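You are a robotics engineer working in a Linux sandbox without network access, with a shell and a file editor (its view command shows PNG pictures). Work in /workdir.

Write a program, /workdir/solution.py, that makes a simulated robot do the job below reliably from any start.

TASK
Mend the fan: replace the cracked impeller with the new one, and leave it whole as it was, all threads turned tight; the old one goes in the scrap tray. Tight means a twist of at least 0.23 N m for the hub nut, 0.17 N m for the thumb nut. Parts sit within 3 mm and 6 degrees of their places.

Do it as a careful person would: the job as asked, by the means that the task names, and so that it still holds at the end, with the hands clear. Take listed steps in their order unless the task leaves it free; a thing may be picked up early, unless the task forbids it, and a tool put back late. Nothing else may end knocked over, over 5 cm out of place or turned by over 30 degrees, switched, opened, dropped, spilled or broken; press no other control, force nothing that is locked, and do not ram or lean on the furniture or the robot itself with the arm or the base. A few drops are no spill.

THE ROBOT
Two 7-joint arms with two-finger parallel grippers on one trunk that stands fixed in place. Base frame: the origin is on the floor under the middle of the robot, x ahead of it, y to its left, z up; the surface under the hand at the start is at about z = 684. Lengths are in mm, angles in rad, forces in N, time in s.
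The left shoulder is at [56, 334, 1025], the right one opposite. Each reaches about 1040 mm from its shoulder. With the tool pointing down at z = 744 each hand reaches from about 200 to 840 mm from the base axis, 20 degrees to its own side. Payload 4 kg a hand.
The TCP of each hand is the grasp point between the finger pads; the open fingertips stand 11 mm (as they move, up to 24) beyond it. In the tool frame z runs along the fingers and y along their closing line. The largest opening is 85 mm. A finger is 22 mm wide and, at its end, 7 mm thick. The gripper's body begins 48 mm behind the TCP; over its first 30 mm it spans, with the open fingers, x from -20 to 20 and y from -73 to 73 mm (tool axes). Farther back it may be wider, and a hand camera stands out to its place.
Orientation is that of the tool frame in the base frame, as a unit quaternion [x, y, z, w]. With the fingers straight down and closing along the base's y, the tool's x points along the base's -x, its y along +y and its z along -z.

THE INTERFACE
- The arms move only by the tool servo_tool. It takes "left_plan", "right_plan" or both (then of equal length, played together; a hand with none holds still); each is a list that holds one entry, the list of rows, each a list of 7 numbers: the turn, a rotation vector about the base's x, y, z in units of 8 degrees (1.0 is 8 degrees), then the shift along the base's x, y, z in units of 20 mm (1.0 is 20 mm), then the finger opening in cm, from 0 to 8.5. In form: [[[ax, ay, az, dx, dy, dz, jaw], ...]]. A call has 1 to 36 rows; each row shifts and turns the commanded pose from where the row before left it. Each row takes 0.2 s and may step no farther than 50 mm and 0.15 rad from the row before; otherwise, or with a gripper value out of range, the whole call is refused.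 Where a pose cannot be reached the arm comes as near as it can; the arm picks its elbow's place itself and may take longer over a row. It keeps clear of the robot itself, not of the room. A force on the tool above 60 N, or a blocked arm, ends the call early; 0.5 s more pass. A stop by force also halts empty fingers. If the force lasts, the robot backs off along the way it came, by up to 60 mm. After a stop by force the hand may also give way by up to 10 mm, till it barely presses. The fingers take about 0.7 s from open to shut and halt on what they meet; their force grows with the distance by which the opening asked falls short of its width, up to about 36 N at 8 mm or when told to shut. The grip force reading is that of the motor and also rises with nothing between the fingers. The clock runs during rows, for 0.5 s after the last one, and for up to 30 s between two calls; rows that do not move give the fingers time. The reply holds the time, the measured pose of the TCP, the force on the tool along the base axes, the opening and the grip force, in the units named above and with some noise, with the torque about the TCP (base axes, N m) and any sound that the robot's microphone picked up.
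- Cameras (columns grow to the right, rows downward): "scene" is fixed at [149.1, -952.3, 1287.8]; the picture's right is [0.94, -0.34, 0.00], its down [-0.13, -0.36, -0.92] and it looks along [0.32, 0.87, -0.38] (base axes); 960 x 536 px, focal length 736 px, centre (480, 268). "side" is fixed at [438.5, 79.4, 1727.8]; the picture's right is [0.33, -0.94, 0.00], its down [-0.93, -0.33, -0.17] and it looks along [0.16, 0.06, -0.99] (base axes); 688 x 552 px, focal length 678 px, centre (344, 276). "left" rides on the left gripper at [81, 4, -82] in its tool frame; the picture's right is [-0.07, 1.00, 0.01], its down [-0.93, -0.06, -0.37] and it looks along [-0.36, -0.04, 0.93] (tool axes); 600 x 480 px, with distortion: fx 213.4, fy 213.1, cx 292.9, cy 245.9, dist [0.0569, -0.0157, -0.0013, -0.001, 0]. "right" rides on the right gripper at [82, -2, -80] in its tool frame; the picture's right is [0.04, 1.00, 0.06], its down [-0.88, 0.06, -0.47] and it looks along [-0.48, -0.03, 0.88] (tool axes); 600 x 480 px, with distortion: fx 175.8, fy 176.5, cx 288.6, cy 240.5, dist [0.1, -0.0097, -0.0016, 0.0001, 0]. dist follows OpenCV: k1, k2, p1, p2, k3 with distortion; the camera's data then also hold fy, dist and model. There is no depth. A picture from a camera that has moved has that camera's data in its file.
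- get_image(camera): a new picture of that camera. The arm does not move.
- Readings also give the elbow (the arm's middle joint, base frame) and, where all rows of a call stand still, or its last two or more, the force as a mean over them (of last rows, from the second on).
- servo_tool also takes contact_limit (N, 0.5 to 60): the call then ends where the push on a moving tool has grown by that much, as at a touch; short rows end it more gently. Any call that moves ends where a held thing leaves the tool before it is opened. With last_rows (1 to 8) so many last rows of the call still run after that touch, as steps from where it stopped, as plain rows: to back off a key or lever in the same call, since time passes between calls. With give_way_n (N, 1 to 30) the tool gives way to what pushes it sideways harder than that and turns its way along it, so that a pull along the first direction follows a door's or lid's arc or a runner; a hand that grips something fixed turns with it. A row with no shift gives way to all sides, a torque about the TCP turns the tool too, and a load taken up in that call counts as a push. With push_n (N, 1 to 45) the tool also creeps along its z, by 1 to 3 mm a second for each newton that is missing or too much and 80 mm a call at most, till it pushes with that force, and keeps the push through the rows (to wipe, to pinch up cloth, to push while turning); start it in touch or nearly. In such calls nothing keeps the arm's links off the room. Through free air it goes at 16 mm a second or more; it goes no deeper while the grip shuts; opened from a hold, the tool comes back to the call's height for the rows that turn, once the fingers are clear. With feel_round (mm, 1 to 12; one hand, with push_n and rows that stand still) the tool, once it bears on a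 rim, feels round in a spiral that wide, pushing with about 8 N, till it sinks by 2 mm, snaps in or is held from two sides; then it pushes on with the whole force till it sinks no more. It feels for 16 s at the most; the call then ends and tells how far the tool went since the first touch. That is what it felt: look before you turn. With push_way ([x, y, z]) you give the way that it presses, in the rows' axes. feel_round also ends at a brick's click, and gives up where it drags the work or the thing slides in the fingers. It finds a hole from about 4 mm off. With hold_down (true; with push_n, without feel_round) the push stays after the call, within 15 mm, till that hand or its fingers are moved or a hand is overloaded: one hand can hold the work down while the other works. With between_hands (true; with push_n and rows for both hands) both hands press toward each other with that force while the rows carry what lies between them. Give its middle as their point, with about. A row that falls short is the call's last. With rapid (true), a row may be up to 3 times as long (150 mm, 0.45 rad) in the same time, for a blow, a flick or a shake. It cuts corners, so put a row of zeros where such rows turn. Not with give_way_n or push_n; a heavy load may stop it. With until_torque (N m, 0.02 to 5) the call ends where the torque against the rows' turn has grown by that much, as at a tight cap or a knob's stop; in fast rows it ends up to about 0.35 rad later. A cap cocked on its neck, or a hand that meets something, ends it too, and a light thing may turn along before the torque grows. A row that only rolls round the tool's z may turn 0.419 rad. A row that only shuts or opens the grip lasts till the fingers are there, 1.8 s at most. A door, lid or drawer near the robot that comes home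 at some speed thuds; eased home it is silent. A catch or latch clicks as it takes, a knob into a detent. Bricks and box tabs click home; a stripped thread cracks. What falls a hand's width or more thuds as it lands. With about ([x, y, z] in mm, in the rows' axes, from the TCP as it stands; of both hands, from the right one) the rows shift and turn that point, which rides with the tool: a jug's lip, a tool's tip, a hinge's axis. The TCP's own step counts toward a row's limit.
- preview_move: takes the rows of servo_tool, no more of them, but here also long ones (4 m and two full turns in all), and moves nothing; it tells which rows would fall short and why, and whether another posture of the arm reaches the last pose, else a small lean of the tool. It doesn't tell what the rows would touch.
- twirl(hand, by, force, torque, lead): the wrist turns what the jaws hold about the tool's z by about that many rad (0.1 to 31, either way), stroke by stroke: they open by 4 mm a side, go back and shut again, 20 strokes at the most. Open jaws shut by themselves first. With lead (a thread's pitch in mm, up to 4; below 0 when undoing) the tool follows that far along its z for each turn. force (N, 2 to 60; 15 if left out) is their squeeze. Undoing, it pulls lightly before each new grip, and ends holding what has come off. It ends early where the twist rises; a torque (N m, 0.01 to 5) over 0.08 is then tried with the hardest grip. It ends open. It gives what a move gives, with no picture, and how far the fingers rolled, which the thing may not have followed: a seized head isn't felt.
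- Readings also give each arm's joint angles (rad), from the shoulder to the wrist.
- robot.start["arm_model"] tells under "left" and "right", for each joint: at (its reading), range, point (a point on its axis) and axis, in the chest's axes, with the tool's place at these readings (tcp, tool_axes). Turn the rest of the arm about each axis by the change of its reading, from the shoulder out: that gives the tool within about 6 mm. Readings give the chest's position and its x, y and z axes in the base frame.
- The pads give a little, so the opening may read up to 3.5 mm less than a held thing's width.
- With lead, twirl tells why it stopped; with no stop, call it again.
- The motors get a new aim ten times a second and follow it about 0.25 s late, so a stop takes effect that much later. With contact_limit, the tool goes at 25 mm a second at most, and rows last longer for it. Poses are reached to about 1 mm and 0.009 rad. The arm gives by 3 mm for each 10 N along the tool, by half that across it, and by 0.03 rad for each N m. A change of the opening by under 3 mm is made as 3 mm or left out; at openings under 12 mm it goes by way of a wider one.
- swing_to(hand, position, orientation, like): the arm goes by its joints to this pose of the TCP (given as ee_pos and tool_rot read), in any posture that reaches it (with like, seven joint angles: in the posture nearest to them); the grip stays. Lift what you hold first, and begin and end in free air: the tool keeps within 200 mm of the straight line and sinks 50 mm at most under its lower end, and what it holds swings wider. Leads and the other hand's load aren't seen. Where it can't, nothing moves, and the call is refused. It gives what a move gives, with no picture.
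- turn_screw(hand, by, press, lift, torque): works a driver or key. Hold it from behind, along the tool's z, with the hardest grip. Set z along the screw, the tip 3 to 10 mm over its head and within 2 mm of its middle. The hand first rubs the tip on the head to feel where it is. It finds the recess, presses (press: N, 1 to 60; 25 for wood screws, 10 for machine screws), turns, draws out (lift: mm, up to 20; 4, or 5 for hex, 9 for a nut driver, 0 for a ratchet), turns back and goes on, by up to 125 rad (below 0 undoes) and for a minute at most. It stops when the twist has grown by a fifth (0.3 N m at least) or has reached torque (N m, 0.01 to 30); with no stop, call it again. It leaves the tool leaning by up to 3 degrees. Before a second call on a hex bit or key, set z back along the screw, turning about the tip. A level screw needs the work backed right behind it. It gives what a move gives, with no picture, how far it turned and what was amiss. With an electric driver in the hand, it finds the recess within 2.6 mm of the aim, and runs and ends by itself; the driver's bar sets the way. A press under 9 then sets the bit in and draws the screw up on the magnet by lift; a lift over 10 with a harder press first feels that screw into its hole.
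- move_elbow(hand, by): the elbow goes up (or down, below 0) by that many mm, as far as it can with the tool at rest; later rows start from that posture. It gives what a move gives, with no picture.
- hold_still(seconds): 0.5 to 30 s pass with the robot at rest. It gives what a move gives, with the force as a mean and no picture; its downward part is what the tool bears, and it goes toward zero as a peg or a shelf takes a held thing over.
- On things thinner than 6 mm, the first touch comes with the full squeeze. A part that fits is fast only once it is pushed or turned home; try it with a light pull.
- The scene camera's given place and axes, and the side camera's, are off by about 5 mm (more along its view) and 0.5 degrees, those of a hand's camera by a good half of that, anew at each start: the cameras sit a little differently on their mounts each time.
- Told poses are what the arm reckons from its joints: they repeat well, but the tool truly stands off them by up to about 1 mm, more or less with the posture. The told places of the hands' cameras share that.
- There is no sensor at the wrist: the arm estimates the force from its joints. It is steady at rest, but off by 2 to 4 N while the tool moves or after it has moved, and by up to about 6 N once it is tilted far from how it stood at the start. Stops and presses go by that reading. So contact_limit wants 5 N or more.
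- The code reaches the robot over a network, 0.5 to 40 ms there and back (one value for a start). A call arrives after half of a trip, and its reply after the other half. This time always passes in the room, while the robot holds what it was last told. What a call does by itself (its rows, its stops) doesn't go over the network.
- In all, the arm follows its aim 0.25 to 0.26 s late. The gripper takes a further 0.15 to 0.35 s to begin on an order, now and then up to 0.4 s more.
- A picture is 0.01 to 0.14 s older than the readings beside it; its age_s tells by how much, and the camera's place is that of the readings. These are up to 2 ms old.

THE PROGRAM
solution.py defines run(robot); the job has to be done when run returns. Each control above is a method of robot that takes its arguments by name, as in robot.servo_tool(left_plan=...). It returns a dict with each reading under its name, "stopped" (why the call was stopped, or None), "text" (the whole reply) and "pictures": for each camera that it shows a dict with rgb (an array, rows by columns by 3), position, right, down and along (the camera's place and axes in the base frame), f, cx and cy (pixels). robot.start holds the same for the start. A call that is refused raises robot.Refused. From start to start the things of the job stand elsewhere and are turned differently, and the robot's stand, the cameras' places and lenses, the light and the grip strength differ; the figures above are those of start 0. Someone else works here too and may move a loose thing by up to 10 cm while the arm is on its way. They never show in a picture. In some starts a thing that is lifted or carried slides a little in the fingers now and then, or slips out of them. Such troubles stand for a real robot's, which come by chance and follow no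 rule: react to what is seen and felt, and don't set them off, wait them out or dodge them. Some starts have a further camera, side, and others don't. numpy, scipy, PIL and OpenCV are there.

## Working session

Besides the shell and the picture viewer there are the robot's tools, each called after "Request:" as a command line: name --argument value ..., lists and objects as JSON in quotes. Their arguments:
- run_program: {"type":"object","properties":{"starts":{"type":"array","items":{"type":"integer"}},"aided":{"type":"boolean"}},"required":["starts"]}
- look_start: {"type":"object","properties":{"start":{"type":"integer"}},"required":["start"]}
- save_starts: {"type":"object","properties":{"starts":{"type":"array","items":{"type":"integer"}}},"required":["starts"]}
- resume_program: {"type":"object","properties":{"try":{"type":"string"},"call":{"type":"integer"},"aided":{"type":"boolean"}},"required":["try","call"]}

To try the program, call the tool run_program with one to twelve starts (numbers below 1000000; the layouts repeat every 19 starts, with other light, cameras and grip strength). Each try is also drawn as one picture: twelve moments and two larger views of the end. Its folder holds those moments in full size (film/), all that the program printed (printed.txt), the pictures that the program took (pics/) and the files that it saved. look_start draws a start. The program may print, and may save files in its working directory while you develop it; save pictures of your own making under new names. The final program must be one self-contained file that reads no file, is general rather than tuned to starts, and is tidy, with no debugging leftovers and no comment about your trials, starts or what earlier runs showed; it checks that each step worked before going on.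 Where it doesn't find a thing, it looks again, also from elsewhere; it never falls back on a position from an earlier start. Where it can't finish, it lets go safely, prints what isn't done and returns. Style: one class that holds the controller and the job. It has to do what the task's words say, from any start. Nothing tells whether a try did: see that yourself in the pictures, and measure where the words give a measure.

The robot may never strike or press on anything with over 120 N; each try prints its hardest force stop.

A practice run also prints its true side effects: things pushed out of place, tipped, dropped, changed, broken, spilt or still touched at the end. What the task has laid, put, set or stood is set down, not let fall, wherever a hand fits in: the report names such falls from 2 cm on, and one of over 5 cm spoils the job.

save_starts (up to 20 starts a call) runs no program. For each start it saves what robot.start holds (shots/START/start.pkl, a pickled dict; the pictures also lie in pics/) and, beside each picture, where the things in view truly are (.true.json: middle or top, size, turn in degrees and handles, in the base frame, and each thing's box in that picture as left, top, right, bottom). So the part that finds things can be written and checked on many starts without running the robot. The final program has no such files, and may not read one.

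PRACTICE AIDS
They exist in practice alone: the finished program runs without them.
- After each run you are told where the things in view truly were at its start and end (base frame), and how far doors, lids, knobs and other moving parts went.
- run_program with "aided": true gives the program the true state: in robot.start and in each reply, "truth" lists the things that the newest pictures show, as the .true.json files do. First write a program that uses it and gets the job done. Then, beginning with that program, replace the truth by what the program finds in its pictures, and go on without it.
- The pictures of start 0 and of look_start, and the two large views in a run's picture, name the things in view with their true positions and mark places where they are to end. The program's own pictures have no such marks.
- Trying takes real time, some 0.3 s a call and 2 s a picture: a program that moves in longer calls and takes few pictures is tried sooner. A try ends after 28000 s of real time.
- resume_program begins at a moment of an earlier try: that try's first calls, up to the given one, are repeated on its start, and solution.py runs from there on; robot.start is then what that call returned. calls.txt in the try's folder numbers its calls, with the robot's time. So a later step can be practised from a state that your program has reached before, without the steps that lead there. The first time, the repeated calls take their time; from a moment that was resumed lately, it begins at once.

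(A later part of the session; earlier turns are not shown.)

```bash
cd /workdir && wc -l src/*.py && cat src/0_head.py src/1_motion.py
```

```text
   52 src/0_head.py
  198 src/1_motion.py
  166 src/2_vision.py
  309 src/3_survey.py
  356 src/4_job.py
 1081 total
"""Mends an extractor fan: strips it, swaps its impeller and builds it up again.

Lengths are in mm and angles in rad. The fingers point straight down, so a pose of a hand is a
position and a yaw. The position of a part is the middle of its foot.
"""
from types import SimpleNamespace as Record

import cv2
import numpy as np
from scipy import ndimage
from scipy.optimize import least_squares
from scipy.spatial.transform import Rotation

# The fan's proportions, for a disc 150 wide whose knob ends 125 above the table; widths and
# heights are scaled to the fan that is found.
#   rings: round edges as (radius, height, 1 if the part lies inside the edge else -1)
#   likeness: least share of its outline that has to show for it to count as found
#   grip: width of the round boss it is held by, and height of the fingertips over its foot
#   seat: height of its foot over the table when fitted; perch: top of the pin it goes onto
#   marks: count, angle, half width and (radius, height) points of what shows its yaw
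#   thread: height at which a nut's thread takes; torque: twist it is tightened to
DISC = dict(
    colour="white", radius=75.0, height=77.5, rings=[(75.0, 55.4, 1)], grip=(27.4, 63.5),
    likeness=0.6, seat=47.6, perch=58.6,
    marks=(4, np.pi / 4, 5.5, [(62.2, 4.0), (62.2, 10.0), (62.2, 16.0)]))
GUARD = dict(
    colour="grey", radius=77.0, height=36.5, grip=(24.0, 26.5), seat=62.0, perch=78.0,
    rings=[(49.7, 3.5, 1), (44.5, 2.0, -1), (12.0, 36.5, 1)], likeness=0.4,
    marks=(2, 0.0, 10.1, [(55.0, 3.0), (59.0, 3.0), (72.0, 3.0)]))
THUMB_NUT = dict(
    colour="brass", radius=10.6, height=13.6, rings=[(10.6, 13.0, 1)], grip=(21.4, 4.5),
    likeness=0.7, seat=65.5, perch=78.0, marks=None, thread=72.0, torque=0.27)
HUB_NUT = dict(
    colour="red", radius=11.4, height=15.0, rings=[(11.4, 10.0, 1)], grip=(22.7, 2.5),
    likeness=0.7, seat=64.9, perch=74.0, marks=None, thread=71.0, torque=0.34)
IMPELLER = dict(
    radius=43.0, height=23.7, rings=[(43.0, 8.0, 1)], grip=(29.0, 16.5), seat=41.1, perch=74.0,
    likeness=0.45, marks=(7, 0.175, 10.0, [(30.0, 8.0), (36.0, 8.0)]))
TRAY = dict(colour="red", radius=84.0, height=27.4, sides=(114.0, 128.0), floor=3.3,
            likeness=0.45, marks=None)
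STUD_RADIUS = 65.8
HOUSING = (((98, 72), 15), ((79, 68), 48), ((77, 50), 79))
PITCH = 1.1
HUES = {"red": (1, 23), "brass": (43, 19), "brown": (40, 18), "blue": (217, 32)}

SIDES = {"left": 1, "right": -1}
SHOULDER = np.array([60.0, 330.0, 1025.0])
WRIST_HEIGHT = 310.0
WRIST_REACH = 724.0
HALF_STROKE = 2.7
PULLING_POSTURES = ((0.0, 0, 0.0), (0.65, 0, 0.0), (0.8, -150, 0.3))
CELL = 4.0


def up(height):
    return np.array([0.0, 0.0, height])


def heading(angle):
    return np.stack([np.cos(angle), np.sin(angle), np.zeros_like(angle)], -1)


def wrap(angle, period=2 * np.pi):
    return (angle + period / 2) % period - period / 2


def apart(a, b):
    """Distance as seen from above."""
    return np.linalg.norm(np.asarray(a)[..., :2] - np.asarray(b)[..., :2], axis=-1)


def at_height(point, height):
    return np.array([point[0], point[1], height])


def pointing_down(yaw, pitch=0.0):
    return Rotation.from_euler("ZY", [yaw, pitch]).as_matrix() @ np.diag([-1.0, 1.0, -1.0])


def fingertip(opening):
    """How far the fingertips stand beyond the TCP at this opening."""
    return np.sqrt(57.15 ** 2 - (opening / 2 - 5.2) ** 2) - 32.95


def grid(centre, half, cell):
    """A level square of points; its first index runs along x and its second along y."""
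    steps = np.arange(-int(half / cell), int(half / cell) + 1) * cell
    x, y = np.meshgrid(steps, steps, indexing="ij")
    return np.stack([x, y, np.zeros_like(x)], -1) + centre


def require(condition, complaint):
    if not condition:
        raise RuntimeError(complaint)


class FanRepair:
    """The controller of both arms, and the job."""

    def __init__(self, robot):
        self.robot = robot
        self.reply = robot.start
        self.arms = [Record(name=name, side=side, shoulder=SHOULDER * [1, side, 1], pitch=0.0,
                            jaw=85.0, trim=np.zeros(6), casts=[]) for name, side in SIDES.items()]
        for self.arm in self.arms:
            self.adopt_pose()
        self.disc = self.new_part("front disc", DISC)
        self.guard = self.new_part("guard", GUARD)
        self.thumb_nuts = [self.new_part("thumb nut", THUMB_NUT) for _ in range(2)]
        self.hub_nut = self.new_part("hub nut", HUB_NUT)
        self.old = self.new_part("cracked impeller", dict(IMPELLER, colour="brown"))
        self.new = self.new_part("new impeller", dict(IMPELLER, colour="blue"), "table")
        self.tray = self.new_part("scrap tray", TRAY, "table")
        self.parts = [self.disc, self.guard, *self.thumb_nuts, self.hub_nut, self.old, self.new,
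                      self.tray]
        self.held = None
        self.last_sound = ""
        self.fan = None
        self.fan_yaw = -np.pi / 2
        self.table = None
        self.wide = self.tall = 1.0

    @staticmethod
    def new_part(name, shape, where="fan"):
        state = dict(pos=None, home=None, yaw=0.0, thread=None, wound=0.0, fallen=False)
        return Record(name=name, where=where, **{**state, **shape})

    # ---- readings ----

    def read(self, key):
        return np.array(self.reply[f"{self.arm.name}_{key}"], float)

    def tool_axes(self):
        return Rotation.from_quat(self.read("tool_rot")).as_matrix()

    def tool_yaw(self):
        """The measured yaw, counted on through whole turns as the wrist is wound."""
        axes = self.tool_axes()
        rough = self.easy_yaw(self.read("ee_pos")) - self.arm.side * self.read("joint angles")[6]
        return rough + wrap(np.arctan2(-axes[0, 1], axes[1, 1]) - rough)

    def adopt_pose(self):
        """Takes the measured pose for the commanded one, as the robot does after some stops."""
        arm = self.arm
        arm.aim, arm.yaw = self.read("ee_pos"), self.tool_yaw()
        wanted = pointing_down(arm.yaw, arm.pitch)
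        arm.lean = Rotation.from_matrix(wanted @ self.tool_axes().T).as_rotvec()

    # ---- reach ----

    @staticmethod
    def slack(arm, points):
        """How much farther the arm could stretch with its TCP at these points."""
        return WRIST_REACH - np.linalg.norm(points + up(WRIST_HEIGHT) - arm.shoulder, axis=-1)

    def within_reach(self, pos):
        """The nearest point at the same height that the working arm can reach."""
        out = pos + up(WRIST_HEIGHT) - self.arm.shoulder
        span = np.hypot(out[0], out[1])
        allowed = np.clip(span, 250.0, np.sqrt(WRIST_REACH ** 2 - out[2] ** 2))
        return pos + at_height(out, 0.0) * (allowed / span - 1)

    def above(self, pos, height):
        """The point over a position at a height, or as high as the working arm gets there."""
        rise = np.sqrt(max(WRIST_REACH ** 2 - apart(pos, self.arm.shoulder) ** 2, 0.0))
        return at_height(pos, max(pos[2], min(height, SHOULDER[2] + rise - WRIST_HEIGHT)))

    def easy_yaw(self, pos):
        """The yaw that leaves the wrist in the middle of its range at this position."""
        out = pos - self.arm.shoulder
        return np.pi + np.arctan2(out[1], out[0])

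    # ---- motion ----

    def play(self, rows, **options):
        """Plays rows of (turn, shift) and tells why they were cut short, if they were."""
        arm = self.arm
        plan = [[*map(float, np.degrees(turn) / 8), *map(float, shift / 20), float(arm.jaw / 10)]
                for turn, shift in rows]
        for first in range(0, len(plan), 36):
            self.reply = self.robot.servo_tool(
                **{f"{arm.name}_plan": [plan[first:first + 36]]}, **options)
            self.last_sound = self.reply.get("heard") or self.last_sound
            if self.reply["stopped"]:
                return self.reply["stopped"]
            if "out of reach" in self.reply["text"]:
                self.adopt_pose()
                raise RuntimeError(f"a pose is out of the {arm.name} arm's reach")
        return None

    def move(self, pos=None, yaw=None, step=40.0, rest=0, **options):
        """Goes straight to a pose. A stop is an error unless the options ask for one."""
        arm = self.arm
        pos = arm.aim if pos is None else pos
        yaw = arm.yaw if yaw is None else yaw
        start, shift, turn = arm.aim, (pos - arm.aim).round(3), yaw - arm.yaw
        turn_step = 0.4 if not shift[:2].any() and abs(shift[2]) < 8 else 0.14
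        count = int(np.ceil(max(np.linalg.norm(shift) / step, abs(turn) / turn_step, 1)))
        leans = int(np.ceil(np.linalg.norm(arm.lean) / 0.06))
        rows = [(arm.lean / leans, up(0)) for _ in range(leans)]
        rows += [(up(turn / count), shift / count)] * count + [(up(0), up(0))] * rest
        arm.aim, arm.yaw, arm.lean = pos, yaw, np.zeros(3)
        stop = self.play(rows, **options)
        if stop and "on the row's line" in self.reply["text"] and shift.any() and not turn:
            arm.aim = start + shift * ((self.read("ee_pos") - start) @ shift) / (shift @ shift)
        elif stop:
            self.adopt_pose()
        require(options or not stop, f"the {arm.name} arm was stopped: {stop}")
        return stop

    def follow(self, points, twists=0.0):
        """Goes through points that lie close together, at the present yaw plus these twists."""
        twists = np.broadcast_to(twists, len(points))
        rows = zip(map(up, np.diff(twists, prepend=0)), np.diff([self.arm.aim, *points], axis=0))
        self.arm.aim, self.arm.yaw = points[-1], self.arm.yaw + twists[-1]
        stop = self.play(list(rows))
        if stop:
            self.adopt_pose()
        require(not stop, f"the {self.arm.name} arm was stopped: {stop}")

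    def settle(self, pos, yaw, play=0.35):
        """Goes to a pose and works off what the arm falls short of it."""
        self.move(pos, yaw)
        for gain in (0.9, 0.6, 0.5, 0.5):
            miss, twist = at_height(pos - self.read("ee_pos"), 0.0), yaw - self.tool_yaw()
            tilt = np.linalg.norm(self.tool_axes()[:, 2] - pointing_down(yaw, self.arm.pitch)[:, 2])
            if max(np.linalg.norm(miss), 65 * abs(twist), 35 * tilt) < play:
                break
            self.adopt_pose()
            self.move(self.arm.aim + gain * miss, self.arm.yaw + gain * twist)
        self.arm.aim, self.arm.yaw = at_height(pos, self.read("ee_pos")[2]), yaw

    def pitch_to(self, pitch):
        """Leans the hand about its TCP, with the wrist toward the robot."""
        self.arm.pitch = pitch
        self.adopt_pose()
        self.move()

    def shift_elbow(self, rise):
        if rise:
            self.reply = self.robot.move_elbow(hand=self.arm.name, by=rise)

    def touch(self, height, force=6.0):
        """Sinks slowly to a height, or till the tool meets something; tells whether it did."""
        return bool(self.move(at_height(self.arm.aim, height), step=2.0, contact_limit=force))

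    def set_jaw(self, opening):
        self.arm.jaw = opening
        self.move()
        return float(self.read("width"))
```

```bash
cd /workdir && cat src/2_vision.py src/3_survey.py
```

```text
    # ---- seeing ----

    def new_view(self, picture):
        """A picture of the working arm's camera, white-balanced on the table that fills it."""
        rgb = picture["rgb"].astype(np.float32)
        upper = rgb[:len(rgb) // 2:3, ::3].reshape(-1, 3)
        self.arm.casts.append(np.median(upper / (upper.mean(1, keepdims=True) + 0.1), 0))
        rgb /= np.median(self.arm.casts, 0)
        return Record(
            arm=self.arm, rgb=rgb, lens=picture, dark=np.percentile(upper, 35), maps={},
            eye=np.array(picture["position"], float), jaw=float(self.read("width")),
            axes=np.array([picture[key] for key in ("right", "down", "along")], float).T,
            tcp=self.read("ee_pos"), tool=self.tool_axes(),
            load=self.held.radius * self.wide + 4 if self.held else 0.0)

    def look(self):
        """Lets the arm come to rest and takes a picture."""
        self.move(rest=1)
        return self.new_view(self.robot.get_image(camera=self.arm.name)["pictures"][self.arm.name])

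    @staticmethod
    def pixels(view, points):
        """Where points appear in a picture, with the camera's mounting error trimmed out."""
        trim, lens = view.arm.trim, view.lens
        axes = Rotation.from_rotvec(view.tool @ trim[3:] / 100).as_matrix() @ view.axes
        rays = (points - view.eye - view.tool @ trim[:3]) @ axes
        depth = np.maximum(rays[..., 2], 1.0)
        x, y = rays[..., 0] / depth, rays[..., 1] / depth
        k1, k2, p1, p2, k3 = lens.get("dist", np.zeros(5))
        r2 = np.minimum(x * x + y * y, 3.0)
        gain = 1 + r2 * (k1 + r2 * (k2 + r2 * k3))
        column = lens["f"] * (x * gain + 2 * p1 * x * y + p2 * (r2 + 2 * x * x))
        row = lens.get("fy", lens["f"]) * (y * gain + 2 * p2 * x * y + p1 * (r2 + 2 * y * y))
        return np.stack([column + lens["cx"], row + lens["cy"]], -1)

    def sample(self, view, image, points):
        """An image's values at points, and which of the points the hand and its load let show."""
        pixels = self.pixels(view, points)
        seen = np.all((pixels > 3) & (pixels < np.array(image.shape[::-1]) - 4), -1)
        eye, local = (view.eye - view.tcp) @ view.tool, (points - view.tcp) @ view.tool
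        for across in (17.0, 0.0, -15.0):
            share = (eye[0] - across) / np.maximum(eye[0] - local[..., 0], 1e-3)
            cut = eye + share[..., None] * (local - eye)
            back, aside = fingertip(view.jaw) + 4 - cut[..., 2], abs(cut[..., 1]) - view.jaw / 2
            seen &= ~((share < 1) & (back > 0) & (aside < 14 + 0.6 * back)
                      & ((aside > -3) | (back > 55)))
        share = (25 - eye[2]) / np.maximum(local[..., 2] - eye[2], 1e-3)
        seen &= apart(eye + share[..., None] * (local - eye), [0, 0]) >= view.load
        return ndimage.map_coordinates(image, [pixels[..., 1], pixels[..., 0]], order=1), seen

    @staticmethod
    def colour_map(view, colour):
        """How strongly each pixel shows a colour; a thing of that colour stands out by about 1."""
        if colour not in view.maps:
            low, high = view.rgb.min(2), view.rgb.max(2)
            if colour in ("white", "grey"):
                strength = low / (view.dark * (1.5 if colour == "white" else 0.7))
            else:
                middle, spread = HUES[colour]
                hue = cv2.cvtColor(view.rgb / 255, cv2.COLOR_RGB2HSV)[..., 0]
                match = np.clip((spread - abs(wrap(hue - middle, 360))) / 8 + 0.5, 0, 1)
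                strength = match * (high - low) / view.dark
            view.maps[colour] = strength.astype(np.float32)
        return view.maps[colour]

    def vote(self, views, colour, rings, centre, half, cell):
        """The place near a centre where round edges fit best, and the share of them that shows."""
        places = grid(centre, half + rings[0][0], cell)
        total = weight = 0.0
        for radius, height, sign in rings:
            offsets = grid(np.zeros(3), radius + 3 * cell, cell)
            distance = np.linalg.norm(offsets, axis=-1) + 1e-6
            ring = np.exp(-0.5 * ((distance - radius) / (0.7 * cell)) ** 2)
            ring /= ring.sum()
            for view in views:
                image, seen = self.sample(view, self.colour_map(view, colour), places + up(height))
                slopes = np.gradient(ndimage.gaussian_filter(image.astype(float), 0.8))
                for axis, slope in enumerate(slopes):
                    total -= cv2.filter2D(seen * slope / np.hypot(np.hypot(*slopes), 0.06), -1,
                                          sign * ring * offsets[..., axis] / distance,
                                          borderType=cv2.BORDER_CONSTANT)
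                weight += cv2.filter2D(seen.astype(float), -1, ring)
        score = total / np.maximum(weight, 0.5 * len(rings) * len(views))
        score[apart(places, centre) > half] = 0
        best = np.unravel_index(score.argmax(), score.shape)
        return places[best], score[best]

    @staticmethod
    def outline(rings, centre, scale):
        """Points on round edges, and the way from each toward the background."""
        outward = heading(np.arange(60) * np.pi / 30)
        points = [centre + up(height) + outward * radius * scale for radius, height, _ in rings]
        return np.vstack(points), np.vstack([outward * sign for _, _, sign in rings])

    def find_edges(self, view, colour, points, outward, span):
        """The sharpest fall of a colour within a span of each point, and which ones are clear."""
        steps = np.linspace(-span - 3, span + 3, 81)
        lines = points[:, None] + steps[:, None] * outward[:, None]
        values, seen = self.sample(view, self.colour_map(view, colour), lines)
        step = steps[1] - steps[0]
        fall = -ndimage.gaussian_filter1d(values, 0.8 / step, axis=1, order=1) / step
        best = np.where(abs(steps) <= span, fall, -np.inf).argmax(1)
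        each = np.arange(len(best))
        before, peak, after = (fall[each, best + k] for k in (-1, 0, 1))
        clear = seen.all(1) & (peak > 0.04) & (peak >= before) & (peak >= after)
        return lines[each, best], clear

    def fit(self, views, colour, rings, centre, free_height=False, trim=False):
        """Fits round edges closely; gives their centre and scale. It can trim the camera too."""
        arm = views[0].arm
        guess = np.r_[centre, 1.0, arm.trim]
        free = np.r_[True, True, free_height, True, [trim] * 6]

        def misses(values, edges):
            guess[free] = values
            arm.trim = guess[4:].copy()
            points = self.outline(rings, guess[:3], guess[3])[0]
            found = [((self.pixels(view, points[clear]) - pixels) * normals).sum(1)
                     for view, clear, pixels, normals in edges]
            return np.concatenate(found + [guess[4:] / [6, 6, 6, 1, 1, 1], [guess[3] - 1]])

        for span in (max(0.13 * rings[0][0], 3.0), 3.0, 2.0):
            points, outward = self.outline(rings, guess[:3], guess[3])
            edges = []
            for view in views:
                found, clear = self.find_edges(view, colour, points, outward, span)
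                pixels = self.pixels(view, found[clear])
                along = self.pixels(view, (found + np.cross(outward, up(0.3)))[clear]) - pixels
                normals = along[:, ::-1] * [1, -1] / np.linalg.norm(along, axis=1, keepdims=True)
                edges.append((view, clear, pixels, normals))
            result = least_squares(misses, guess[free], args=(edges,), loss="cauchy",
                                   f_scale=span / 5, x_scale="jac")
            misses(result.x, edges)
        return guess[:3].copy(), guess[3]

    def rings(self, part):
        return [(radius * self.wide, height * self.tall, sign)
                for radius, height, sign in part.rings]

    def find_yaw(self, views, part):
        """The yaw, nearest to the known one, at which a part's legs, ears or blades show."""
        count, angle, half_width, marks = part.marks
        yaws = part.yaw + np.linspace(-np.pi, np.pi, 721) / count
        ways = (yaws + angle)[:, None, None] + np.arange(count)[:, None] * 2 * np.pi / count
        aside = np.linspace(-2, 2, 40)
        score = 0.0
        for view in views:
            for radius, height in marks:
                spread = heading(ways) * radius + heading(ways + np.pi / 2) * (
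                    half_width * aside[:, None])
                values, seen = self.sample(view, self.colour_map(view, part.colour),
                                           part.pos + up(height * self.tall) + spread * self.wide)
                score += (seen.all(2) * (values * np.sign(1 - abs(aside))).sum(2)).sum(1)
        return yaws[ndimage.gaussian_filter1d(score, 3, mode="wrap").argmax()]

    def bare_table(self, view, places):
        """Which of a grid's places show as bare table, and which are in view at all."""
        grey = cv2.GaussianBlur(view.rgb.mean(2), (0, 0), 1.0)
        tint = np.ptp(cv2.GaussianBlur(view.rgb, (0, 0), 1.5), axis=2)
        slope = np.hypot(*np.gradient(grey))
        bare = (tint < 0.3 * grey) & (slope < 0.07 * grey + 1) & (grey < 1.85 * view.dark)
        values, seen = self.sample(view, bare.astype(np.float32), places)
        patches = ndimage.label(ndimage.binary_opening(seen & (values > 0.5)))[0]
        sizes = np.bincount(patches.ravel(), minlength=2)[1:]
        return patches == sizes.argmax() + 1, seen

    # ---- getting about ----

    def gap(self, points, half_sides):
        """How far points lie outside a rectangle about the fan's axis."""
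        local = abs((points - self.fan) @ pointing_down(self.fan_yaw))[..., :2]
        return np.linalg.norm(np.maximum(local - np.multiply(half_sides, self.wide), 0), axis=-1)

    def skyline(self, points, girth):
        """How high things stand within a girth of each point; it slopes down beyond them."""
        things = [(self.gap(points, half_sides), height) for half_sides, height in HOUSING]
        for part in self.parts:
            radius = part.radius * self.wide
            if part.where == "fan":
                things.append((apart(points, self.fan) - radius, part.seat + part.height))
            elif part.where == "table" and part.pos is not None:
                things.append((apart(points, part.pos) - radius, part.height))
        heights = [height * self.tall - 1.5 * np.maximum(gap - girth, 0) for gap, height in things]
        return self.table + np.maximum(np.max(heights, 0), 0)

    def rise_to(self, height):
        """Goes up to a height, drawing in if the arm is too short for that."""
        start = self.arm.aim
        for point in (self.above(start, height), self.within_reach(at_height(start, height))):
            if point[2] > self.arm.aim[2] + 1:
                self.move(point)

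    def travel(self, pos, yaw):
        """Takes the hand to a pose, high enough to clear what stands on the way."""
        way = np.linspace(self.arm.aim, pos, 40)
        hang = -self.held.offset[2] if self.held else fingertip(10.0)
        height = max(self.skyline(way, 70).max() + 14 + hang, way[:, 2].min())
        self.rise_to(height)
        self.move(self.within_reach(at_height(pos, max(height, pos[2]))), yaw)
        for point in (self.above(pos, height), pos):
            if point[2] < self.arm.aim[2]:
                self.move(point, step=25.0)

    def carry(self, place, yaw):
        """Takes the held part over a place, keeping it low so that it cannot fall far."""
        part, end = self.held, place - self.lever(yaw)
        way = np.linspace(self.arm.aim, end, int(apart(self.arm.aim, end) / 22) + 2)
        way[:, 2] = self.skyline(way, max(part.radius * self.wide, 22) + 12) + 13 - part.offset[2]
        self.rise_to(way[0, 2])
        if way[0, 2] < way[-1, 2]:
            self.move(yaw=yaw)
        way[:, 2] = np.maximum(way[:, 2], self.arm.aim[2] - 33 * np.arange(len(way)))
        self.follow([self.within_reach(point) for point in way[1:]])
        self.move(self.above(end, self.arm.aim[2]), yaw)

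    def look_at(self, point, distance, radius=0.0, twist=0.0):
        """Looks down on a point from a distance, with a circle of this radius in the picture."""
        eye, sight = self.arm.camera
        beyond = max(0.0, radius + 12 - distance * np.tan(sight))
        yaw = self.easy_yaw(point) + twist
        pos = point + up(distance) - pointing_down(yaw) @ (eye - [beyond, 0, 0])
        self.travel(self.within_reach(pos), yaw)
        if not self.held:
            self.arm.jaw = 85.0
        return self.look()

    def use(self, arm):
        """Makes this the working arm, after drawing the other one out of its way."""
        if arm is not self.arm:
            self.withdraw()
            self.arm = arm

    def withdraw(self):
        rest = np.array([340.0, self.arm.side * 470.0, self.table + 300])
        self.travel(rest, self.easy_yaw(rest))

    # ---- taking stock ----

    def survey(self):
        """Pictures of the table from both hands, which end with their wrists in mid range."""
        views = []
        height = max(arm.aim[2] for arm in self.arms)
        for arm in sorted(self.arms, key=lambda arm: arm.side * arm.aim[1]):
            self.arm = arm
            view = self.look()
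            along = view.axes[:, 2] @ view.tool
            sight = np.arctan(0.9 * view.lens["cy"] / view.lens["f"]) + np.arcsin(along[0])
            arm.camera = (view.eye - view.tcp) @ view.tool, sight
            joints = self.read("joint angles")
            joints[::2] = 0.2 * arm.side, 0.0, 0.0, 0.0
            self.reply = self.robot.swing_to(
                hand=arm.name, position=[430.0, arm.side * 270.0, float(height)],
                orientation=Rotation.from_matrix(pointing_down(np.pi)).as_quat().tolist(),
                like=joints.tolist())
            require(not self.reply["stopped"], f"the {arm.name} arm was stopped on its way")
            arm.yaw = np.pi
            self.adopt_pose()
            views += [view, self.look(), self.look_ahead()]
        return views

    def look_ahead(self):
        self.pitch_to(0.5)
        view = self.look()
        self.pitch_to(0.0)
        return view

    def find_fan(self, views):
        """The centre and radius of the disc's rim, roughly."""
        lowest = min(view.tcp[2] for view in views)
        for shift in ([90, -60, 0], [-170, 0, 0], [90, 160, 0], None):
            centre, score, radius = max(
                ((*self.vote(views[-6:], "white", [(radius, 0.0, 1)], [560, 0, height], 320, 5.0),
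                  radius) for height in np.arange(lowest - 420, lowest - 60, 10)
                 for radius in (68, 74, 80, 86)), key=lambda found: found[1])
            if score > 0.62:
                centre, scale = self.fit(views, "white", [(radius, 0.0, 1)], centre, True)
                return centre, radius * scale
            require(shift, "the fan is nowhere to be seen")
            for self.arm in self.arms:
                self.move(self.within_reach(self.arm.aim + np.multiply(shift, [1, self.arm.side, 1])))
                views += [self.look(), self.look_ahead()]

    def feel_height(self, point, doubt):
        """The height of the surface near a point, as the shut fingertips feel it."""
        tip = fingertip(0.0)
        self.travel(point + up(tip + doubt), self.clear_yaw(point))
        self.set_jaw(0.0)
        require(self.touch(point[2] + tip - doubt), "the fingers felt nothing under them")
        height = self.read("ee_pos")[2] - tip
        self.move(self.arm.aim + up(12))
        return height

    def map_table(self, views):
        """Notes where the table is bare, apart from the loose things that lie on it."""
        self.places = grid([520.0, 0.0, self.table], 600, CELL)[50:-50]
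        bare = np.any([self.bare_table(view, self.places)[0] for view in views], 0)
        for part in (self.new, self.tray):
            if part.pos is not None:
                bare |= apart(self.places, part.pos) < part.radius * self.wide + 18
        self.open_room = ndimage.distance_transform_edt(ndimage.binary_closing(bare)) * CELL

    def take_stock(self):
        """Finds the fan and the loose things, trims the camera and feels the heights."""
        views = self.survey()
        rim, radius = self.find_fan(views)
        disc, rim_height = self.disc, self.disc.seat + self.disc.rings[0][1]
        self.wide = self.tall = radius / disc.radius
        self.fan, self.table = rim, rim[2] - rim_height * self.tall
        self.arm, self.worker = sorted(self.arms, key=lambda arm: self.slack(arm, rim))
        self.use(self.worker)
        close = [self.look_at(rim, distance, radius, twist)
                 for distance, twist in ((240, 0.0), (200, -1.7), (165, 0.0), (200, 1.7))]
        rim, scale = self.fit(close, "white", [(radius, 0.0, 1)], rim, True, trim=True)
        knob = self.feel_height(rim + up(22 * self.tall), 14)
        self.table = knob - 125 * self.tall
        self.map_table(views + close)
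        self.table = self.feel_height(self.free_spot(self.hub_nut, [self.worker]), 30)
        self.tall = (knob - self.table) / (disc.seat + disc.height)
        rim, rescale = self.fit(close, "white", [(radius * scale, 0.0, 1)],
                                at_height(rim, self.table + rim_height * self.tall), trim=True)
        self.wide = radius * scale * rescale / disc.radius
        self.fan = at_height(rim, self.table)
        disc.pos = self.fan + up(disc.seat * self.tall)
        views += close
        for part in (self.tray, self.new):
            part.pos = self.spot(views, part, self.fan, 560)
            if part.pos is None:
                self.locate(part)
        self.map_table(views)

    def measure_studs(self):
        """Finds the thumb nuts, and by them the fan's yaw and the home of every part."""
        level = self.fan + up(THUMB_NUT["seat"] * self.tall)
        pair = Record(pos=level, yaw=self.fan_yaw, colour="brass",
                      marks=(2, 0.0, THUMB_NUT["radius"], [(STUD_RADIUS, THUMB_NUT["height"])]))
        yaw = self.find_yaw([self.look_at(level, 200, 80)], pair)
        for nut, side in zip(self.thumb_nuts, (1, -1)):
            stud = level + side * STUD_RADIUS * self.wide * heading(yaw)
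            require(self.pinpoint(nut, stud), "a thumb nut is not on its stud")
            nut.home = nut.pos
        first, second = (nut.pos for nut in self.thumb_nuts)
        require(apart((first + second) / 2, self.fan) < 3, "the studs do not match the disc")
        self.fan = at_height((first + second) / 2, self.table)
        self.fan_yaw = np.arctan2(*(first - second)[1::-1])
        for part in (self.disc, self.guard, self.hub_nut, self.old, self.new):
            part.home = self.fan + up(part.seat * self.tall)
            part.yaw += self.fan_yaw
            if part.where == "fan":
                part.pos = part.home

    # ---- finding loose things ----

    def spot(self, views, part, centre, half):
        """Where a part stands near a centre in these views, or None."""
        if part is self.tray:
            return self.spot_tray(views, centre, half)
        pos, score = self.vote(views, part.colour, self.rings(part), centre, half,
                               max(1.5, half / 150))
        return pos if score > part.likeness else None

    def spot_tray(self, views, centre, half):
        places = grid(centre, half + 100, CELL)
        red = np.zeros(places.shape[:2])
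        count = np.zeros_like(red)
        for view in views:
            values, seen = self.sample(view, self.colour_map(view, "red"),
                                       places + up(self.tray.height * self.tall))
            red += seen * np.clip(values * 5 - 2.5, -1, 1)
            count += seen
        offsets = grid(np.zeros(3), 100, CELL) / self.wide
        scores = []
        for yaw in np.arange(18) * np.pi / 18:
            inside = np.all(abs(offsets @ pointing_down(yaw))[..., :2] * 2 < self.tray.sides, -1)
            scores.append(cv2.filter2D(red / np.maximum(count, 1), -1, inside / inside.sum()))
        score = ndimage.gaussian_filter(np.max(scores, 0), 1.0)
        score[apart(places, centre) > half] = 0
        best = np.unravel_index(score.argmax(), score.shape)
        return places[best] if score[best] > self.tray.likeness else None

    def pinpoint(self, part, guess):
        """Measures a part's place from straight above a guess; tells whether it was there."""
        if part.where == "table" and not self.held and self.leeway(self.arm, guess) < 0:
            self.use(self.arm_for(guess))
        radius = part.radius * self.wide
        top = guess + up(part.height * self.tall)
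        views = [self.look_at(top, 220 if part is self.tray else 135 + radius / 2, radius)]
        pos = self.spot(views, part, guess, 25)
        if pos is None:
            return False
        if part is not self.tray:
            untrimmed = not self.arm.trim.any()
            if untrimmed:
                views += [self.look_at(top, 170, radius, twist) for twist in (-1.7, 1.7)]
            pos = self.fit(views, part.colour, self.rings(part), pos, trim=untrimmed)[0]
        part.pos = pos
        if part is self.disc:
            aside = 140 * heading(self.easy_yaw(pos) + np.pi / 2)
            views = [self.look_at(top + side * aside, 140, 70) for side in (1, -1)]
        if part.marks:
            part.yaw = self.find_yaw(views, part)
        return True

    def locate(self, part):
        """Finds a loose part where it last was, or round that place, or anywhere on the table."""
        if part.pos is not None and self.pinpoint(part, part.pos):
            return
        centre = self.fan if part.pos is None else part.pos
        stands = [centre] + [centre + 120 * heading(way) for way in np.arange(1, 5) * np.pi / 2]
        stands += [np.array([x, y, self.table]) for y in (-380, -130, 130, 380) for x in (420, 650)]
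        for stand in stands:
            stand = np.minimum(stand, [self.fan[0] + 90, np.inf, np.inf])
            if not self.held and self.leeway(self.arm, stand) < -100:
                self.use(self.arm_for(stand))
            guess = self.spot([self.look_at(stand, 310, 130)], part, stand, 180)
            if guess is not None and self.pinpoint(part, guess):
                return
        raise RuntimeError(f"the {part.name} is nowhere to be seen")

    # ---- room on the table ----

    def room(self, points, least_height=0.0):
        """How far points lie from anything on the table that is at least so high."""
        cells = (points[..., :2] - self.places[0, 0, :2]) / CELL
        room = ndimage.map_coordinates(self.open_room, np.moveaxis(cells, -1, 0), order=1)
        for part in self.parts:
            if part.where == "table" and part.pos is not None and part.height >= least_height:
                room = np.minimum(room, apart(points, part.pos) - part.radius * self.wide)
        return np.minimum(room, self.gap(points, HOUSING[0][0]))

    def clear_yaw(self, pos):
        """A yaw that keeps the gripper's body and its camera off tall things at a position."""
        if apart(pos, self.fan) < 80 * self.wide:
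            return self.easy_yaw(pos)
        twists = np.linspace(-2.4, 2.4, 25)
        yaws = self.easy_yaw(pos) + twists
        cost = 3 * abs(twists)
        for way, out, girth in ((np.pi, 85, 45), (np.pi / 2, 50, 25), (-np.pi / 2, 50, 25)):
            cost += np.maximum(girth - self.room(pos + out * heading(yaws + way), 50), 0)
        return yaws[cost.argmin()]

    def leeway(self, arm, points):
        """How far places on the table lie inside the area that an arm works in."""
        return np.min([self.slack(arm, points + up(90)), apart(points, arm.shoulder) - 260,
                       arm.side * points[..., 1] + 220], 0)

    def arm_for(self, pos, leeway=0.0):
        """The arm that works on the fan if it reaches a place, or else the one that reaches best."""
        if self.leeway(self.worker, pos) > leeway:
            return self.worker
        return max(self.arms, key=lambda arm: self.leeway(arm, pos))

    def free_spot(self, part, arms):
        """The place nearest to a part's home with room for it and for the hands of these arms."""
        places = self.places
        spare = np.min([self.room(places) - part.radius * self.wide - 34, self.room(places, 50) - 80]
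                       + [self.leeway(arm, places) - 40 for arm in arms], 0)
        behind = np.maximum(places[..., 0] - self.fan[0], 0)
        home = self.fan if part.home is None else part.home
        cost = apart(places, home) + behind - 20 * np.minimum(spare, 0)
        return places[np.unravel_index(cost.argmin(), cost.shape)]

    def checked_spot(self, part, arms):
        """A free spot that a fresh look shows to be free."""
        radius = part.radius * self.wide + 20
        for _ in range(6):
            spot = self.free_spot(part, arms)
            places = grid(spot, radius + 30, 2.0)
            bare, seen = self.bare_table(self.look_at(spot, 250, radius), places)
            taken = places[seen & ~bare & (apart(places, spot) < radius)]
            if len(taken) < 25:
                return spot
            for point in taken[::len(taken) // 12]:
                self.open_room = np.minimum(self.open_room, apart(self.places, point))
        raise RuntimeError(f"there is no room for the {part.name}")
```

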